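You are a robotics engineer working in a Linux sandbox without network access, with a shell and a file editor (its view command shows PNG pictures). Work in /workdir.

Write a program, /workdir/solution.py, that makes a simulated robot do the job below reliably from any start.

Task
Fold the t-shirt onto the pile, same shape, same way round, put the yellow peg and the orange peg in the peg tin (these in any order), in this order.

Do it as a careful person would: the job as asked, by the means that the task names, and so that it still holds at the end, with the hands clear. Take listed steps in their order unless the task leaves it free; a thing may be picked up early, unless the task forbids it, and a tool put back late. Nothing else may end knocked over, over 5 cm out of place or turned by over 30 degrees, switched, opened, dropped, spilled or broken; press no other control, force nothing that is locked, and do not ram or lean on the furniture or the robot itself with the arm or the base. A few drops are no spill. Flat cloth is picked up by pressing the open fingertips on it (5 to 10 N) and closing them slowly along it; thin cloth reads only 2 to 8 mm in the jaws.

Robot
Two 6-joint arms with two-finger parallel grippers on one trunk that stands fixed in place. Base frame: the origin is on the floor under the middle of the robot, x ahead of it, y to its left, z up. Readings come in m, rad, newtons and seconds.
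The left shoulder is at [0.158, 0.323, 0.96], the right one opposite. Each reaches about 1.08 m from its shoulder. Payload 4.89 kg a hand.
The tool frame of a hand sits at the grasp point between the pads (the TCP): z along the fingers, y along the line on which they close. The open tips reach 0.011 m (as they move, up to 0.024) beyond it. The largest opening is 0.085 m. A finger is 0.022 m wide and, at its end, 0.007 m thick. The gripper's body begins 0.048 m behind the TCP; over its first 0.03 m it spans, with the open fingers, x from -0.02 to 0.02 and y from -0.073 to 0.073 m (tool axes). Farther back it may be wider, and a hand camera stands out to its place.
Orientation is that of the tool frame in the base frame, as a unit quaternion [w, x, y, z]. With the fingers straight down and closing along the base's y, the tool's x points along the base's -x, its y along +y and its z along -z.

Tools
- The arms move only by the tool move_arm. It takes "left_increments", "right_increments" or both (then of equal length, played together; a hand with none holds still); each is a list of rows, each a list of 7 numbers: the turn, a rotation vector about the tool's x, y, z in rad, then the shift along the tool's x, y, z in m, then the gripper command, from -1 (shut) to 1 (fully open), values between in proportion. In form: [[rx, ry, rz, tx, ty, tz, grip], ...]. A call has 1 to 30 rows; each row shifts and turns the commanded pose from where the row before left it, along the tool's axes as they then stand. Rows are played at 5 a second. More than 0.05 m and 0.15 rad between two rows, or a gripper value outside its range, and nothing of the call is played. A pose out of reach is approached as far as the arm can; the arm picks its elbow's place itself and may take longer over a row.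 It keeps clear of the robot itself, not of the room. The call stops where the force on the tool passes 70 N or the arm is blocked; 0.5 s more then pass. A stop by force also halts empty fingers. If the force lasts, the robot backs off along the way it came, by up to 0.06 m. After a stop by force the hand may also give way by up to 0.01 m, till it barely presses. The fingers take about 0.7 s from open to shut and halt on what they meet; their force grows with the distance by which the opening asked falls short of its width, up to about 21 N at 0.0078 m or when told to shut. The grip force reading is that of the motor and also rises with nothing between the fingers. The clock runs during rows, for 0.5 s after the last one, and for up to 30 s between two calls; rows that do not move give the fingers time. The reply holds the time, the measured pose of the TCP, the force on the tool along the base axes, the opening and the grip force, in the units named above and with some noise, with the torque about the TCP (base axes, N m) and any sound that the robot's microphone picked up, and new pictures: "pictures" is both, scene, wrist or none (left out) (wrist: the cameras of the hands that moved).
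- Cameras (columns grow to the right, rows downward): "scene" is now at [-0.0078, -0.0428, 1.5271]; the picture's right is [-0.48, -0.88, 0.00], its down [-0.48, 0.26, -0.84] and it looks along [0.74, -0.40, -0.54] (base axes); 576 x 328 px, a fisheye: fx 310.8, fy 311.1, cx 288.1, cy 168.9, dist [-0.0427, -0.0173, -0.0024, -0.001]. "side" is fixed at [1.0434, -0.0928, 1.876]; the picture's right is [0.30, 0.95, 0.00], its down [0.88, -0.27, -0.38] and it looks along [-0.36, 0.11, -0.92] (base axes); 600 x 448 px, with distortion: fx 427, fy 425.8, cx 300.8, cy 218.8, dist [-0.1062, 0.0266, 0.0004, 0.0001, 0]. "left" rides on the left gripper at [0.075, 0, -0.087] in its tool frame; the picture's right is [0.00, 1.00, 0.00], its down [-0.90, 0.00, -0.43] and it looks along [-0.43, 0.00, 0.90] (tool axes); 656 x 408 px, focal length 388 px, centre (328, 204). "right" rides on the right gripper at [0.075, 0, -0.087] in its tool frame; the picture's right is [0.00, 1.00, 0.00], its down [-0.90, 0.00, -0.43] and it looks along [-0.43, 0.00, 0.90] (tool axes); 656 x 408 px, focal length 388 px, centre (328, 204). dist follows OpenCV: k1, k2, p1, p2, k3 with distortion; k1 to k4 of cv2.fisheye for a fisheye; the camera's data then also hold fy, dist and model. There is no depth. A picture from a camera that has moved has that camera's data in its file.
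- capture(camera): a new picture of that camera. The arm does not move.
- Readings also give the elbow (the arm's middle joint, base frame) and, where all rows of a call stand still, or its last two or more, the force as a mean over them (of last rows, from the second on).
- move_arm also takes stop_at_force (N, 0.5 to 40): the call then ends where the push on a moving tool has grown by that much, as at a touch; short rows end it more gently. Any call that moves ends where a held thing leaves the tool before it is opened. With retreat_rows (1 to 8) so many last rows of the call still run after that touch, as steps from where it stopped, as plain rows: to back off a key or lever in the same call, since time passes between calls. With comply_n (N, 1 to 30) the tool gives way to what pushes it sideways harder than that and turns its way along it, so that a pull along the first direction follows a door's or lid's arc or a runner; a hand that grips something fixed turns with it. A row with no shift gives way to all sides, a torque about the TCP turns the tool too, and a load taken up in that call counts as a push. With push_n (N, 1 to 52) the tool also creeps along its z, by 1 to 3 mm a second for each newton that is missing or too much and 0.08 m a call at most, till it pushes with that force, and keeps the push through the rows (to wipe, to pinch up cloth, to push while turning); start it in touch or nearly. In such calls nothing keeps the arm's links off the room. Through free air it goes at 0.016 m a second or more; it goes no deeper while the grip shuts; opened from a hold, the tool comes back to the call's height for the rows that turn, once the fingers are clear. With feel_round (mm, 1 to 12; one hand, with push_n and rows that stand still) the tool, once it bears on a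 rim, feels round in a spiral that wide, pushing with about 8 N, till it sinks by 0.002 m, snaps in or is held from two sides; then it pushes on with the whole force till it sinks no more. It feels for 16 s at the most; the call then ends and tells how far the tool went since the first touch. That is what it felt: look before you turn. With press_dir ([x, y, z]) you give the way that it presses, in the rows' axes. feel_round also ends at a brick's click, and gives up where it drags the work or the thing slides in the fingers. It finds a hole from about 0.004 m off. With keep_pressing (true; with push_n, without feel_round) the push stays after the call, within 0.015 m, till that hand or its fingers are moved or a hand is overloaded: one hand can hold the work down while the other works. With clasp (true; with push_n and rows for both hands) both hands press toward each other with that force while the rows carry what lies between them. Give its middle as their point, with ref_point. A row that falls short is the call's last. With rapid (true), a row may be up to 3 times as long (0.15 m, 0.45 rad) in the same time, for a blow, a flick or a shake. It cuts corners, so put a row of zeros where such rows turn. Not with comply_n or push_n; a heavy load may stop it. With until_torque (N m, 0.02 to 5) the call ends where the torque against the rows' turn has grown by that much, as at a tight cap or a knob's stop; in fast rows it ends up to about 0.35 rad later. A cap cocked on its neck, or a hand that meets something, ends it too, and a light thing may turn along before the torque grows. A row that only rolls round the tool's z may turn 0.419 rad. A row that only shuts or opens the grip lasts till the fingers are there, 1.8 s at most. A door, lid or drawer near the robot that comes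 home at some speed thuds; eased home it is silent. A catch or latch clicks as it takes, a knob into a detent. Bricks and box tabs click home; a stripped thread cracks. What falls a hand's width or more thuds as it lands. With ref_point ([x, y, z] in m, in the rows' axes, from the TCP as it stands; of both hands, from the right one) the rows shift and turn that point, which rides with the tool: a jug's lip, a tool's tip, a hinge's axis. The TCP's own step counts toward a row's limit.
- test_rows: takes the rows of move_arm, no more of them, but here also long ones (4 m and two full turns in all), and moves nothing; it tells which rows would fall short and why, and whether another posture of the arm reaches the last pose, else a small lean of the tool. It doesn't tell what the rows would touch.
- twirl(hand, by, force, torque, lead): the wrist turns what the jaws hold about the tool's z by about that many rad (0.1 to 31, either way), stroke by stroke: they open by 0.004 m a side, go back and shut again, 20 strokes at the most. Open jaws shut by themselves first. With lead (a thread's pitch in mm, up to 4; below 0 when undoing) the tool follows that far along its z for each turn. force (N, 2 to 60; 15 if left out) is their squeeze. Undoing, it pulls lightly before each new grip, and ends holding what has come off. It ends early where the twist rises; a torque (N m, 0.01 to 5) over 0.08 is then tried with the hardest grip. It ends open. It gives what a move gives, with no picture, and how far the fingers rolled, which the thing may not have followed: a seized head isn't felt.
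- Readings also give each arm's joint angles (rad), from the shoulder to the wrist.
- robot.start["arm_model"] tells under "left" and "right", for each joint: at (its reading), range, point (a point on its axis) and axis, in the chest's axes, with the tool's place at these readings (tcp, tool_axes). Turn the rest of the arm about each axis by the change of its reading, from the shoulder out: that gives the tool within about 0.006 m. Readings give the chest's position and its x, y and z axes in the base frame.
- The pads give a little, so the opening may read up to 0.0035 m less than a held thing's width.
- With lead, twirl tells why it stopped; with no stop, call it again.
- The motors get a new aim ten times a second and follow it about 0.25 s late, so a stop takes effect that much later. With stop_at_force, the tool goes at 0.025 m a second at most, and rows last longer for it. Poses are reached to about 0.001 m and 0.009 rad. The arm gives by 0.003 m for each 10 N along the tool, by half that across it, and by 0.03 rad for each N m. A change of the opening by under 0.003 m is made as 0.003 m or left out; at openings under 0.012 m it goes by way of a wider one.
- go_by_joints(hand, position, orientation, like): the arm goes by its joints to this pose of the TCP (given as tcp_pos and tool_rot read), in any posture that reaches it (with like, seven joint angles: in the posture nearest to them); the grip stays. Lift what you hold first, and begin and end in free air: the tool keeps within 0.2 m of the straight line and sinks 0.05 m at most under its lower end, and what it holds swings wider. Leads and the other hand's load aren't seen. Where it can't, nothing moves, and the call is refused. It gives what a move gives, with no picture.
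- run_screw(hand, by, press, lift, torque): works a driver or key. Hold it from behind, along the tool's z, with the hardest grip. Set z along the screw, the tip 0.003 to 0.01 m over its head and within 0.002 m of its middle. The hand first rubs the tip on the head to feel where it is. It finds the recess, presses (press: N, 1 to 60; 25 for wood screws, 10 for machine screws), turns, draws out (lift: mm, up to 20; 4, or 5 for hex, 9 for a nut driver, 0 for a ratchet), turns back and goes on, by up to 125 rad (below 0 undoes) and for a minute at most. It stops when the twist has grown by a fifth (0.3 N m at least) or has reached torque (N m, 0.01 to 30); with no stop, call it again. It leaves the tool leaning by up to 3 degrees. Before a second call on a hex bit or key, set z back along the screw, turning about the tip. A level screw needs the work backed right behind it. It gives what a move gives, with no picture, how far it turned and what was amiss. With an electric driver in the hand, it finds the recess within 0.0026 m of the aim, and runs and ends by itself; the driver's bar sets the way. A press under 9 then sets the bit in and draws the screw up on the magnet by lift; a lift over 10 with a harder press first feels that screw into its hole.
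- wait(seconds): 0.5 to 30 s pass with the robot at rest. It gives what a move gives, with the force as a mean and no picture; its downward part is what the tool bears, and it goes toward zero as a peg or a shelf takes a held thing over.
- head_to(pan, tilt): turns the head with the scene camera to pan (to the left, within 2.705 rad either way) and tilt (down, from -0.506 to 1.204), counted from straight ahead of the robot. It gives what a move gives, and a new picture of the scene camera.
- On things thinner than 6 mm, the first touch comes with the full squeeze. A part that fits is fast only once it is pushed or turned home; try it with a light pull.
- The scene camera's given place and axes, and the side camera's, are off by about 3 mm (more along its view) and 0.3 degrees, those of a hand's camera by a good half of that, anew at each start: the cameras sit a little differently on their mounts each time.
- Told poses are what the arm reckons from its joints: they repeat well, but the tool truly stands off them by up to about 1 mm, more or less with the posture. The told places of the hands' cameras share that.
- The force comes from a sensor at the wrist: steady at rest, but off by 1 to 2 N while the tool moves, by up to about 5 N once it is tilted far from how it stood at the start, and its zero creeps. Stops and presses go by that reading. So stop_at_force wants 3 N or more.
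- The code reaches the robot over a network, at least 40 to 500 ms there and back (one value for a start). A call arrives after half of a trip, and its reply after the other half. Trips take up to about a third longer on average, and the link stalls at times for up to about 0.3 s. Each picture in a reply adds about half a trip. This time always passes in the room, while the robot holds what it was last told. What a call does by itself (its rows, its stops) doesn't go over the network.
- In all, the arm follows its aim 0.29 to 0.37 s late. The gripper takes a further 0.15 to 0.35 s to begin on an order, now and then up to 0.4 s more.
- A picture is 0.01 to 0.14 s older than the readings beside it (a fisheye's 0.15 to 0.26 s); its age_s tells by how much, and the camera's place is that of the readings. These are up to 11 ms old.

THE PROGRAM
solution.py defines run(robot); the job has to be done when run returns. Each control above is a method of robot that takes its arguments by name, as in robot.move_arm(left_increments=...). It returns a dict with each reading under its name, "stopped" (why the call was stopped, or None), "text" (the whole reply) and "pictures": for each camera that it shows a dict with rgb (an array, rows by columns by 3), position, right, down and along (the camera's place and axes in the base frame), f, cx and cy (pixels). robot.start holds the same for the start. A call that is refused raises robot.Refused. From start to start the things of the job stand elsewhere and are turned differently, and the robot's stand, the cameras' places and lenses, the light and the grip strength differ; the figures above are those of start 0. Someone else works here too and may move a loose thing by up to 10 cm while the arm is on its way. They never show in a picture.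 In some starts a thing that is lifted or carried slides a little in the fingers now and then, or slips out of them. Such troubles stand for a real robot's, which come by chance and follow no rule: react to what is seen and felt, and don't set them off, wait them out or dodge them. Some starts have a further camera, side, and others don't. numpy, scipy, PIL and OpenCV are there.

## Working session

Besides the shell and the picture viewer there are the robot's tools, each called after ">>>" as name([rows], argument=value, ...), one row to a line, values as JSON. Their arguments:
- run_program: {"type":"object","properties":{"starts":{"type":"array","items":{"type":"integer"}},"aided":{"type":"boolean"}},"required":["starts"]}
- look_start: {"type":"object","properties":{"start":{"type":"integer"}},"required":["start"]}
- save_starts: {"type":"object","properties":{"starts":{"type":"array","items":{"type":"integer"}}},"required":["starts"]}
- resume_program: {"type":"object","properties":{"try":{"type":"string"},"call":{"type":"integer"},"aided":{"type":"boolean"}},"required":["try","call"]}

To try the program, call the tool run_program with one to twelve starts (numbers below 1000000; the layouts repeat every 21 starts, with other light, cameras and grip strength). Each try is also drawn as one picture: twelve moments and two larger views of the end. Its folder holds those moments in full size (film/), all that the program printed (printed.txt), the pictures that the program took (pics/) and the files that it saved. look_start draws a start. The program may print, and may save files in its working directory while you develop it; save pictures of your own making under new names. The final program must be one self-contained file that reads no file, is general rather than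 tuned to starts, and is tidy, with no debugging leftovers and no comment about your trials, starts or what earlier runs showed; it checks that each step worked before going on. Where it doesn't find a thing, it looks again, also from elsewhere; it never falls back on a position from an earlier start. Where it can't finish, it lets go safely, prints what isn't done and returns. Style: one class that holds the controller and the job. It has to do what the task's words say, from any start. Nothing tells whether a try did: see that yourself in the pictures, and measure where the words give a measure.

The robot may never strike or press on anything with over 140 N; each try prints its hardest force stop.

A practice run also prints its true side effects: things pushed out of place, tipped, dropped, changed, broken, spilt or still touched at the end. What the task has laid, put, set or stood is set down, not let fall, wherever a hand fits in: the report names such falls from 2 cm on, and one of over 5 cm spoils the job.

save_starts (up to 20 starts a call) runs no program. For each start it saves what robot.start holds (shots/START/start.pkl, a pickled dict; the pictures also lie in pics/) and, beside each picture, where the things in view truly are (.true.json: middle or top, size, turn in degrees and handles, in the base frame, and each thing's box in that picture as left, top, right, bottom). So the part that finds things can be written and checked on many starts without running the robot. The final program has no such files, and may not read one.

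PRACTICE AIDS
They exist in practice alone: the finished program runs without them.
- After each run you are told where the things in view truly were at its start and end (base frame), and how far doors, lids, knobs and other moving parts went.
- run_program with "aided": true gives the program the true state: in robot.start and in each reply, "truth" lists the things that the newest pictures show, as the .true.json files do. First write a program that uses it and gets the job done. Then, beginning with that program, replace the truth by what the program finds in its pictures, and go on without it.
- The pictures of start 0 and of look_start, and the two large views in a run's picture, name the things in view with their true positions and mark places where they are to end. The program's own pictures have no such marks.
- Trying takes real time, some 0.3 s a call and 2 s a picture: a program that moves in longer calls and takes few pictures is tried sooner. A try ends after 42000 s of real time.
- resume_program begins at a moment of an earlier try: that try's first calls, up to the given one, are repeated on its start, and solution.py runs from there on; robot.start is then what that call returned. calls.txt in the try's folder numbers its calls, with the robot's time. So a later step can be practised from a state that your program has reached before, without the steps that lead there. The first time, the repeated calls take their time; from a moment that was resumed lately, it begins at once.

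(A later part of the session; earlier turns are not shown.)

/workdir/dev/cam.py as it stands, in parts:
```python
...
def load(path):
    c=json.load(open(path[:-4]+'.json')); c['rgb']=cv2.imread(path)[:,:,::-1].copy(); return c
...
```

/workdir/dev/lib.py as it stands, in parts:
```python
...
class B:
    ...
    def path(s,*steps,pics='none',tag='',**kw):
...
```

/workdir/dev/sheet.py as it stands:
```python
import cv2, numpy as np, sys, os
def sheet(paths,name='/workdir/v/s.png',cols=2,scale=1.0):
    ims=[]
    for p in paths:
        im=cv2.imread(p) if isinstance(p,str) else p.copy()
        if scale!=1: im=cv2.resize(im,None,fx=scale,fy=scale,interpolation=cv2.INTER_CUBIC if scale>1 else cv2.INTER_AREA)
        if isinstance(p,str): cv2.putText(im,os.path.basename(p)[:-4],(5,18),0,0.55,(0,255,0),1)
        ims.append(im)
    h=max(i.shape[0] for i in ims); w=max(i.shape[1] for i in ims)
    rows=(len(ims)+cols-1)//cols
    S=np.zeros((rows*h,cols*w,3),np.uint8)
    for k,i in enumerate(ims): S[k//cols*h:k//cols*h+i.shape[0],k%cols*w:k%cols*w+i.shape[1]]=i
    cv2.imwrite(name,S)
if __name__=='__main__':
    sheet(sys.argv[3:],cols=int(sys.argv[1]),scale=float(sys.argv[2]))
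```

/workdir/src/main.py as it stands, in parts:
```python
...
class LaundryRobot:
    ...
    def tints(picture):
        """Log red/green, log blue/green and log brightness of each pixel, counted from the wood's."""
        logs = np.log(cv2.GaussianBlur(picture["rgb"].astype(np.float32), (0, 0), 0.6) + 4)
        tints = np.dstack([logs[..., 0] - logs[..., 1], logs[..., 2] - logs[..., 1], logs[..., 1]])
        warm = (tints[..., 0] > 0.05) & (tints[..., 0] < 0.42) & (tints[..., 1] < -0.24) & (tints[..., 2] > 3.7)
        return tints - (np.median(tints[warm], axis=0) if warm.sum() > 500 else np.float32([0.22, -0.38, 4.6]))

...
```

View /workdir/runs/008_start19/film.png

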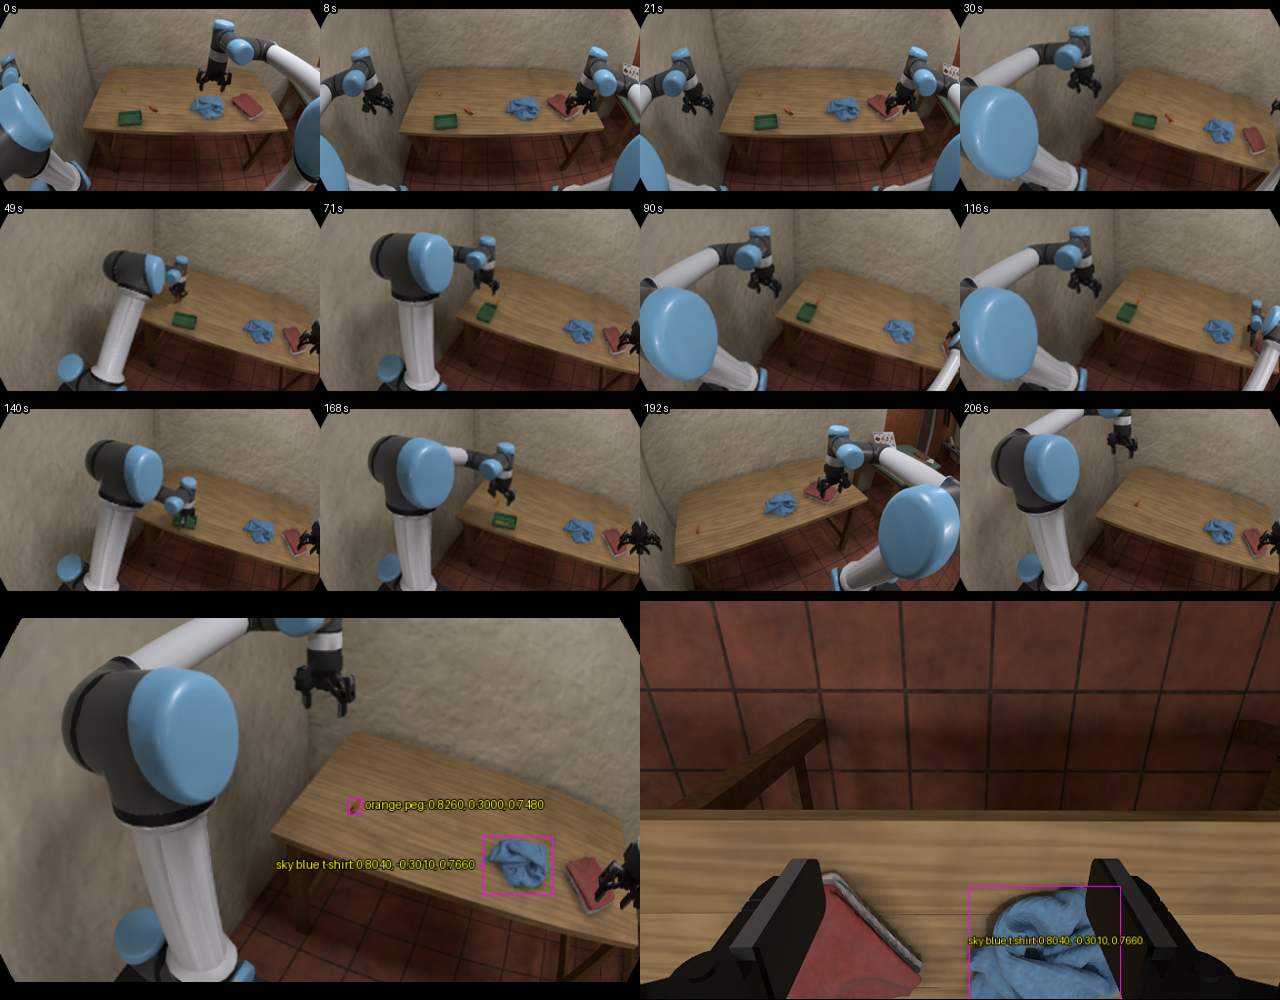

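```bash
cd /workdir; ls runs/008_start19/pics | grep png | tr '\n' ' '; python dev/sheet.py 3 0.7 runs/008_start19/pics/0{85,87}_left.png runs/008_start0/pics/097_left.png runs/008_start19/pics/0{02,04}_scene.png runs/008_start9/pics/004_scene.png 2>&1 | tail -1; for n in 0 3 8 13 14 17; do echo == $n; grep -E '>> (pile|push|see|table)|Error' runs/008_start$n/printed.txt | cut -c1-160; done
```

```text
000_left.png 000_right.png 000_scene.png 000_side.png 002_scene.png 004_scene.png 006_scene.png 007_scene.png 008_scene.png 010_right.png 012_right.png 015_scene.png 016_scene.png 017_scene.png 019_right.png 022_right.png 027_left.png 029_left.png 039_left.png 048_left.png 051_right.png 057_right.png 062_right.png 068_right.png 073_right.png 078_right.png 083_right.png 085_left.png 094_left.png 096_left.png 099_left.png 107_left.png 109_left.png 118_left.png 120_left.png 123_scene.png 124_scene.png 125_scene.png 127_right.png 129_right.png 131_right.png 133_left.png 136_left.png 
== 0
[12 15.0|75] >> table (0.6934412708799299-0.0025651026002022036j) -0.211941355158946 [-0.937  0.464]
[16 21.6|103] >> pile 0.233-0.580j 17.7 size 0.212+0.173j h 0.0406 true 0.237-0.578j -74
[43 77.9|343] >> push 0.233-0.580j 18 -> 0.218-0.748j 8 diff 0.76 dir -90
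[47 86.0|404] >> see pile 0.226-0.745j 8.1 true 0.231-0.744j -83
[47 86.0|404] >> push 0.226-0.745j 8 -> 0.239-0.591j -66 diff 0.84 dir 90
[51 97.4|439] >> see pile 0.250-0.615j -71.6 true 0.253-0.618j -162
[51 97.4|439] >> push 0.250-0.615j -72 -> 0.110-0.609j -90 diff 0.50 dir -90
[55 105.2|462] >> see pile 0.098-0.608j -93.7 true 0.101-0.609j 175
[55 105.2|462] >> push 0.098-0.608j -94 -> 0.265-0.573j -33 diff 0.54 dir 90
[59 113.5|488] >> see pile 0.250-0.569j -30.7 true 0.254-0.570j -121
[59 113.5|488] >> push 0.250-0.569j -31 -> 0.186-0.712j -26 diff 0.18 dir -90
[63 122.5|536] >> see pile 0.179-0.715j -29.4 true 0.183-0.718j -119
[63 122.5|536] >> push 0.179-0.715j -29 -> 0.233-0.580j 18 diff 0.60 dir 90
[67 132.1|567] >> see pile 0.215-0.575j 20.6 true 0.219-0.573j -70
== 3
[4 5.1|22] >> table (0.6958158130089682-0.0002520332897400783j) -0.02075325523997414 [-0.76   0.655]
[8 12.6|55] >> pile 0.232-0.414j -7.4 size 0.212+0.177j h 0.0401 true 0.235-0.415j -98
[35 60.5|256] >> push 0.232-0.414j -7 -> 0.166-0.547j -58 diff 0.65 dir -90
[39 68.8|288] >> see pile 0.159-0.543j -63.4 true 0.158-0.545j -152
[39 68.8|288] >> push 0.159-0.543j -63 -> 0.110-0.414j -90 diff 0.34 dir -180
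[43 77.1|312] >> see pile 0.107-0.412j -84.7 true 0.107-0.413j -175
[43 77.1|312] >> push 0.107-0.412j -85 -> 0.113-0.530j -61 diff 0.56 dir 0
[47 85.7|333] >> see pile 0.121-0.523j -61.9 true 0.122-0.525j -152
[47 85.7|334] >> push 0.121-0.523j -62 -> 0.232-0.414j -7 diff 0.57 dir 90
[51 94.0|356] >> see pile 0.223-0.419j -5.2 true 0.226-0.419j -96
== 8
[10 13.4|70] >> table (0.6515688506241618-0.00290370695271367j) -0.25533610423852693 [-0.888  0.517]
[14 20.3|101] >> pile 0.181-0.553j -11.1 size 0.210+0.175j h 0.0399 true 0.191-0.559j -101
[34 57.1|270] >> push 0.181-0.553j -11 -> 0.146-0.697j -64 diff 0.89 dir -90
[38 66.0|308] >> see pile 0.135-0.678j -65.9 true 0.141-0.685j -157
[38 66.0|308] >> push 0.135-0.678j -66 -> 0.110-0.553j -90 diff 0.63 dir 180
[42 74.2|338] >> see pile 0.094-0.546j -82.0 true 0.101-0.553j -173
[42 74.2|338] >> push 0.094-0.546j -82 -> 0.113-0.656j -85 diff 0.14 dir 0
[46 82.4|367] >> see pile 0.118-0.649j -79.4 true 0.124-0.656j -171
[46 82.4|367] >> push 0.118-0.649j -79 -> 0.110-0.553j -90 diff 0.36 dir 180
[50 90.2|393] >> see pile 0.106-0.548j -87.2 true 0.111-0.554j -178
[50 90.2|393] >> push 0.106-0.548j -87 -> 0.108-0.671j -42 diff 0.78 dir 0
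[54 98.2|416] >> see pile 0.113-0.661j -46.9 true 0.120-0.670j -137
[54 98.2|416] >> push 0.113-0.661j -47 -> 0.181-0.553j -11 diff 0.49 dir 90
[58 106.6|439] >> see pile 0.179-0.547j -8.1 true 0.189-0.551j -100
== 13
[12 18.4|91] >> table (0.7508081233937848+0.0012567305215549854j) 0.0959037141186918 [-0.797  0.614]
[16 26.9|124] >> pile 0.179-0.473j 6.3 size 0.212+0.175j h 0.0399 true 0.189-0.474j -84
[43 80.3|352] >> push 0.179-0.473j 6 -> 0.194-0.589j 8 diff 0.02 dir -90
[47 90.1|384] >> see pile 0.195-0.589j 9.5 true 0.204-0.589j -82
[47 90.1|384] >> push 0.195-0.589j 9 -> 0.194-0.445j -25 diff 0.34 dir 90
[51 100.1|413] >> see pile 0.193-0.445j -22.6 true 0.202-0.447j -113
[51 100.1|413] >> push 0.193-0.445j -23 -> 0.119-0.564j -75 diff 0.58 dir -90
[55 109.5|437] >> see pile 0.100-0.559j -77.5 true 0.107-0.561j -168
[55 109.5|437] >> push 0.100-0.559j -77 -> 0.110-0.473j -90 diff 0.94 dir 180
[59 118.0|460] >> see pile 0.094-0.472j -82.9 true 0.100-0.473j -174
[59 118.0|460] >> push 0.094-0.472j -83 -> 0.098-0.595j -48 diff 0.85 dir 0
[63 126.6|486] >> see pile 0.111-0.579j -46.3 true 0.119-0.581j -136
[63 126.6|486] >> push 0.111-0.579j -46 -> 0.179-0.418j 10 diff 0.57 dir 90
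[67 137.2|525] >> see pile 0.171-0.411j 11.9 true 0.181-0.410j -79
[67 137.2|525] >> push 0.171-0.411j 12 -> 0.179-0.473j 6 diff 0.16 dir -90
[71 145.3|556] >> see pile 0.192-0.477j 16.2 true 0.202-0.477j -75
[71 145.3|556] >> push 0.192-0.477j 16 -> 0.178-0.432j 11 diff 0.15 dir 90
[75 153.6|577] >> see pile 0.165-0.427j 22.8 true 0.174-0.426j -68
[75 153.6|577] >> push 0.165-0.427j 23 -> 0.179-0.473j 6 diff 0.76 dir -90
[79 161.6|615] >> see pile 0.180-0.477j 9.5 true 0.189-0.477j -81
== 14
[4 4.6|24] >> table (0.6016433148039344-0.004070143250465849j) -0.38760253303691217 [-0.761  0.664]
[8 11.5|59] >> pile 0.195-0.419j 26.6 size 0.216+0.177j h 0.0384 true 0.203-0.418j -65
[28 42.9|203] >> push 0.195-0.419j 27 -> 0.243-0.544j -32 diff 0.69 dir -90
[32 51.8|304] >> see pile 0.223-0.529j -35.4 true 0.231-0.533j -125
[32 51.8|304] >> push 0.223-0.529j -35 -> 0.110-0.426j -90 diff 0.69 dir -180
[36 60.1|337] >> see pile 0.101-0.421j -83.9 true 0.108-0.423j -175
[36 60.1|337] >> push 0.101-0.421j -84 -> 0.275-0.419j -78 diff 0.37 dir 90
[40 66.9|363] >> see pile 0.268-0.415j -77.7 true 0.276-0.418j -169
[40 66.9|363] >> push 0.268-0.415j -78 -> 0.159-0.551j -15 diff 0.95 dir -90
[44 75.8|396] >> see pile 0.146-0.547j -20.6 true 0.154-0.552j -110
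[44 75.8|396] >> push 0.146-0.547j -21 -> 0.195-0.419j 27 diff 0.92 dir 90
[48 84.1|420] >> see pile 0.185-0.420j 26.6 true 0.195-0.421j -64
== 17
[12 13.6|76] >> table (0.7009931049066179+0.0008760230103238491j) 0.07160183854555148 [-0.746  0.665]
[16 19.6|101] >> pile 0.229-0.384j 0.9 size 0.214+0.177j h 0.0412 true 0.237-0.383j -89
[34 49.8|245] >> push 0.229-0.384j 1 -> 0.224-0.510j -36 diff 0.59 dir -90
[38 58.4|284] >> see pile 0.209-0.511j -39.2 true 0.213-0.512j -129
[38 58.4|284] >> push 0.209-0.511j -39 -> 0.110-0.400j -90 diff 0.74 dir -180
[42 66.9|319] >> see pile 0.102-0.390j -83.8 true 0.106-0.390j -174
[42 66.9|319] >> push 0.102-0.390j -84 -> 0.113-0.505j -57 diff 0.55 dir 0
[46 74.4|346] >> see pile 0.113-0.501j -60.9 true 0.117-0.502j -151
[46 74.4|346] >> push 0.113-0.501j -61 -> 0.229-0.384j 1 diff 0.56 dir 90
[50 83.0|381] >> see pile 0.211-0.385j 4.5 true 0.218-0.384j -86
[50 83.0|381] >> push 0.211-0.385j 4 -> 0.229-0.384j 1 diff 0.62 dir 0
[54 88.8|397] >> see pile 0.221-0.383j 3.8 true 0.228-0.381j -86
```

```bash
cd /workdir; python dev/sheet.py 3 0.7 runs/008_start19/pics/{107_left,109_left,019_right,004_scene,022_right,062_right}.png runs/008_start9/pics/00{4,6,7}_scene.png 2>&1 | tail -1; ls runs/008_start9/pics | grep png | tr '\n' ' '; sed -n 1,30p runs/008_start19/calls.txt | cut -c1-150
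```

```text
000_left.png 000_right.png 000_scene.png 000_side.png 002_scene.png 004_scene.png 006_scene.png 007_scene.png 008_scene.png 010_right.png 012_right.png 015_right.png 017_right.png 019_right.png 1 1.6 s move_arm
2 3.0 s head_to
3 4.4 s move_arm
4 5.7 s head_to
5 7.1 s move_arm
6 8.4 s head_to
7 10.2 s head_to
8 12.3 s head_to
9 14.3 s move_arm
10 14.6 s capture
11 16.6 s move_arm
12 16.9 s capture
13 19.6 s move_arm
14 21.1 s head_to
15 23.0 s head_to
16 25.1 s head_to
17 27.1 s move_arm
18 27.4 s capture
19 30.2 s move_arm
20 30.5 s capture
21 33.6 s move_arm
22 36.0 s move_arm
23 38.6 s move_arm
24 38.9 s capture
25 40.7 s move_arm
26 41.0 s capture
27 43.8 s move_arm
28 46.4 s move_arm
29 49.2 s move_arm
30 51.0 s move_arm
```

View /workdir/v/s.png

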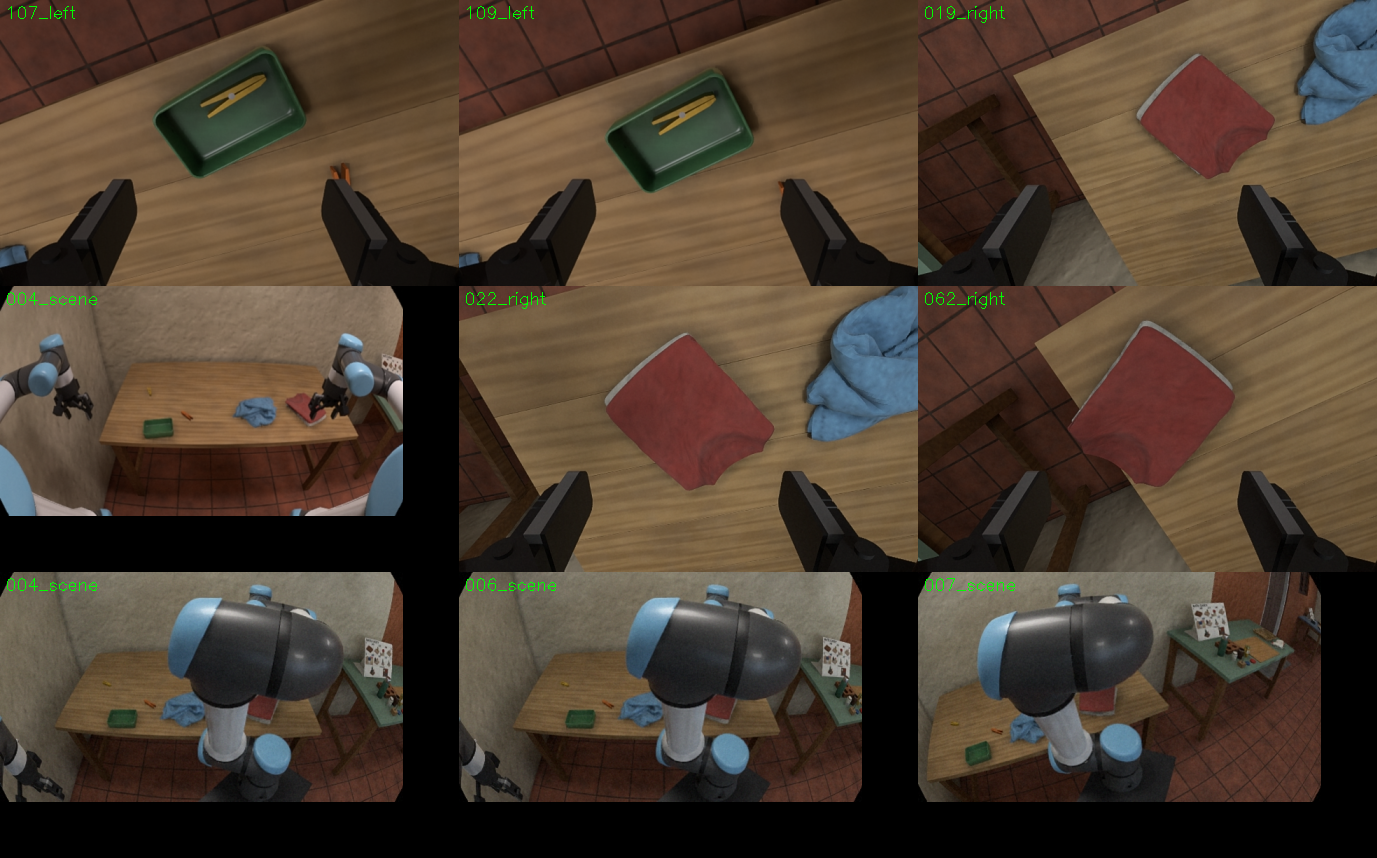

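```bash
cd /workdir; cat dev/cam.py | head -30; cat dev/vtest.py; cat > /tmp/a.py <<'E'
import sys,json,glob,pickle; sys.path[:0]=['/workdir/src','/workdir/dev']
from main import *; from PIL import Image
def pic(f):
    c=json.load(open(f+'.json')); c={k:np.array(v) if isinstance(v,list) else v for k,v in c.items()}; c['rgb']=np.array(Image.open(f+'.png').convert('RGB')); return c
print(json.load(open('runs/008_start19/pics/107_left.json')))
out=[]
for f in ['19/pics/107_left','19/pics/109_left','19/pics/099_left','19/pics/029_left']+[g[14:-4] for n in (0,3,8,13,14,17) for g in sorted(glob.glob(f'runs/008_start{n}/pics/*_left.png'))[-1:]]:
    p=pic('runs/008_start'+f); t=LaundryRobot.tints(p)
    out.append(np.hstack([p['rgb'][...,::-1],np.clip(np.dstack([128+t[...,0]*200]*3),0,255),np.clip(np.dstack([128+t[...,1]*200]*3),0,255)]).astype(np.uint8)[:300])
cv2.imwrite('v/s.png',cv2.resize(np.vstack(out),None,fx=0.6,fy=0.6,interpolation=cv2.INTER_AREA))
E
python /tmp/a.py
```

```text
import numpy as np, cv2, json
def load(path):
    c=json.load(open(path[:-4]+'.json')); c['rgb']=cv2.imread(path)[:,:,::-1].copy(); return c
def project(c,P):
    A=np.array([c['right'],c['down'],c['along']],float); q=(np.asarray(P,float)-np.array(c['position']))@A.T
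    z=np.maximum(q[...,2],1e-6); x=q[...,0]/z; y=q[...,1]/z
    m=c.get('model')
    if m=='fisheye':
        k=c['dist']; r=np.hypot(x,y)+1e-12; t=np.minimum(np.arctan(r),1.3); s=t*(1+k[0]*t**2+k[1]*t**4+k[2]*t**6+k[3]*t**8)/r; x=x*s;y=y*s
    elif m=='radial':
        k=c['dist']; r2=x*x+y*y; s=1+k[0]*r2+k[1]*r2*r2; x,y=x*s+2*k[2]*x*y+k[3]*(r2+2*x*x),y*s+k[2]*(r2+2*y*y)+2*k[3]*x*y
    return np.stack([c['f']*x+c['cx'],c.get('fy',c['f'])*y+c['cy']],-1)
def ray(c,uv):
    uv=np.asarray(uv,float).reshape(-1,1,2); K=np.array([[c['f'],0,c['cx']],[0,c.get('fy',c['f']),c['cy']],[0,0,1]])
    m=c.get('model')
    if m=='fisheye': n=cv2.fisheye.undistortPoints(uv,K,np.array(c['dist'],float))
    elif m=='radial': n=cv2.undistortPoints(uv,K,np.array(c['dist'],float))
    else: n=cv2.undistortPoints(uv,K,None)
    n=n.reshape(-1,2); d=np.c_[n,np.ones(len(n))]@np.array([c['right'],c['down'],c['along']],float)
    return d/np.linalg.norm(d,axis=1,keepdims=True)
def onplane(c,uv,z):
    d=ray(c,uv); p=np.array(c['position']); return p+d*((z-p[2])/d[:,2])[:,None]
def ortho(c,x0,x1,y0,y1,res,z=0.74):
    xs=np.arange(x1,x0,-res); ys=np.arange(y1,y0,-res)
    P=np.stack([*np.meshgrid(xs,ys,indexing='ij'),np.full((len(xs),len(ys)),z)],-1)
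    uv=project(c,P).astype(np.float32)
    return cv2.remap(np.ascontiguousarray(c['rgb'][:,:,::-1]),uv[...,0],uv[...,1],cv2.INTER_LINEAR)
import sys,json,glob,pickle,time; sys.path[:0]=['/workdir/src','/workdir/dev']
from main import *
EDGE={**dict.fromkeys((1,2,10,12,14,18,19,20),.6),**dict.fromkeys((7,8,11,16),.65),**dict.fromkeys((0,3,4,5,6,15,17),.7),13:.75,9:.6}
class R: pass
for s in range(40):
    R.start=d=pickle.load(open(f'/workdir/shots/{s}/start.pkl','rb')); L=LaundryRobot(R); pic=d['pictures']['scene']; t0=time.time()
    ok=L.find_table(pic); o=f'{s:2d} {ok} edge {abs(L.origin)-EDGE[s%21]:+.3f} ang {np.angle(L.inward)/DEG:5.1f} ends {L.table_ends[0]:.2f} {L.table_ends[1]:.2f} |'
    T={}
    for f in glob.glob(f'/workdir/shots/{s}/pics/*.true.json'):
        for t in json.load(open(f))['things']: T[t['name']]=t
    for n,k in (('shirt','sky'),('pile','red'),('tin','tin'),('yellow peg','yellow'),('orange peg','orange')):
        p=L.outline(pic,n,0.3+1j*np.mean(L.table_ends),0.9,0.003); t=[v for q,v in T.items() if k in q]
        o+=f' {n[:3]} '+('  ---' if p is None else f"{abs(p.mean()-L.to_table(t[0].get('centre',t[0].get('top'))))*1000:5.0f}" if t else '    ?')
    L.plan_work(); print(o,f'| spot {L.pile_spot.at.imag:.2f} {time.time()-t0:.2f}s')
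{'position': [0.5798, 0.2327, 1.0377], 'right': [0.3379, 0.9412, -0.0015], 'down': [0.8503, -0.3044, 0.4295], 'along': [0.4037, -0.1463, -0.9031], 'f': 388.0, 'cx': 328.0, 'cy': 204.0, 'age_s': 0.108}
```

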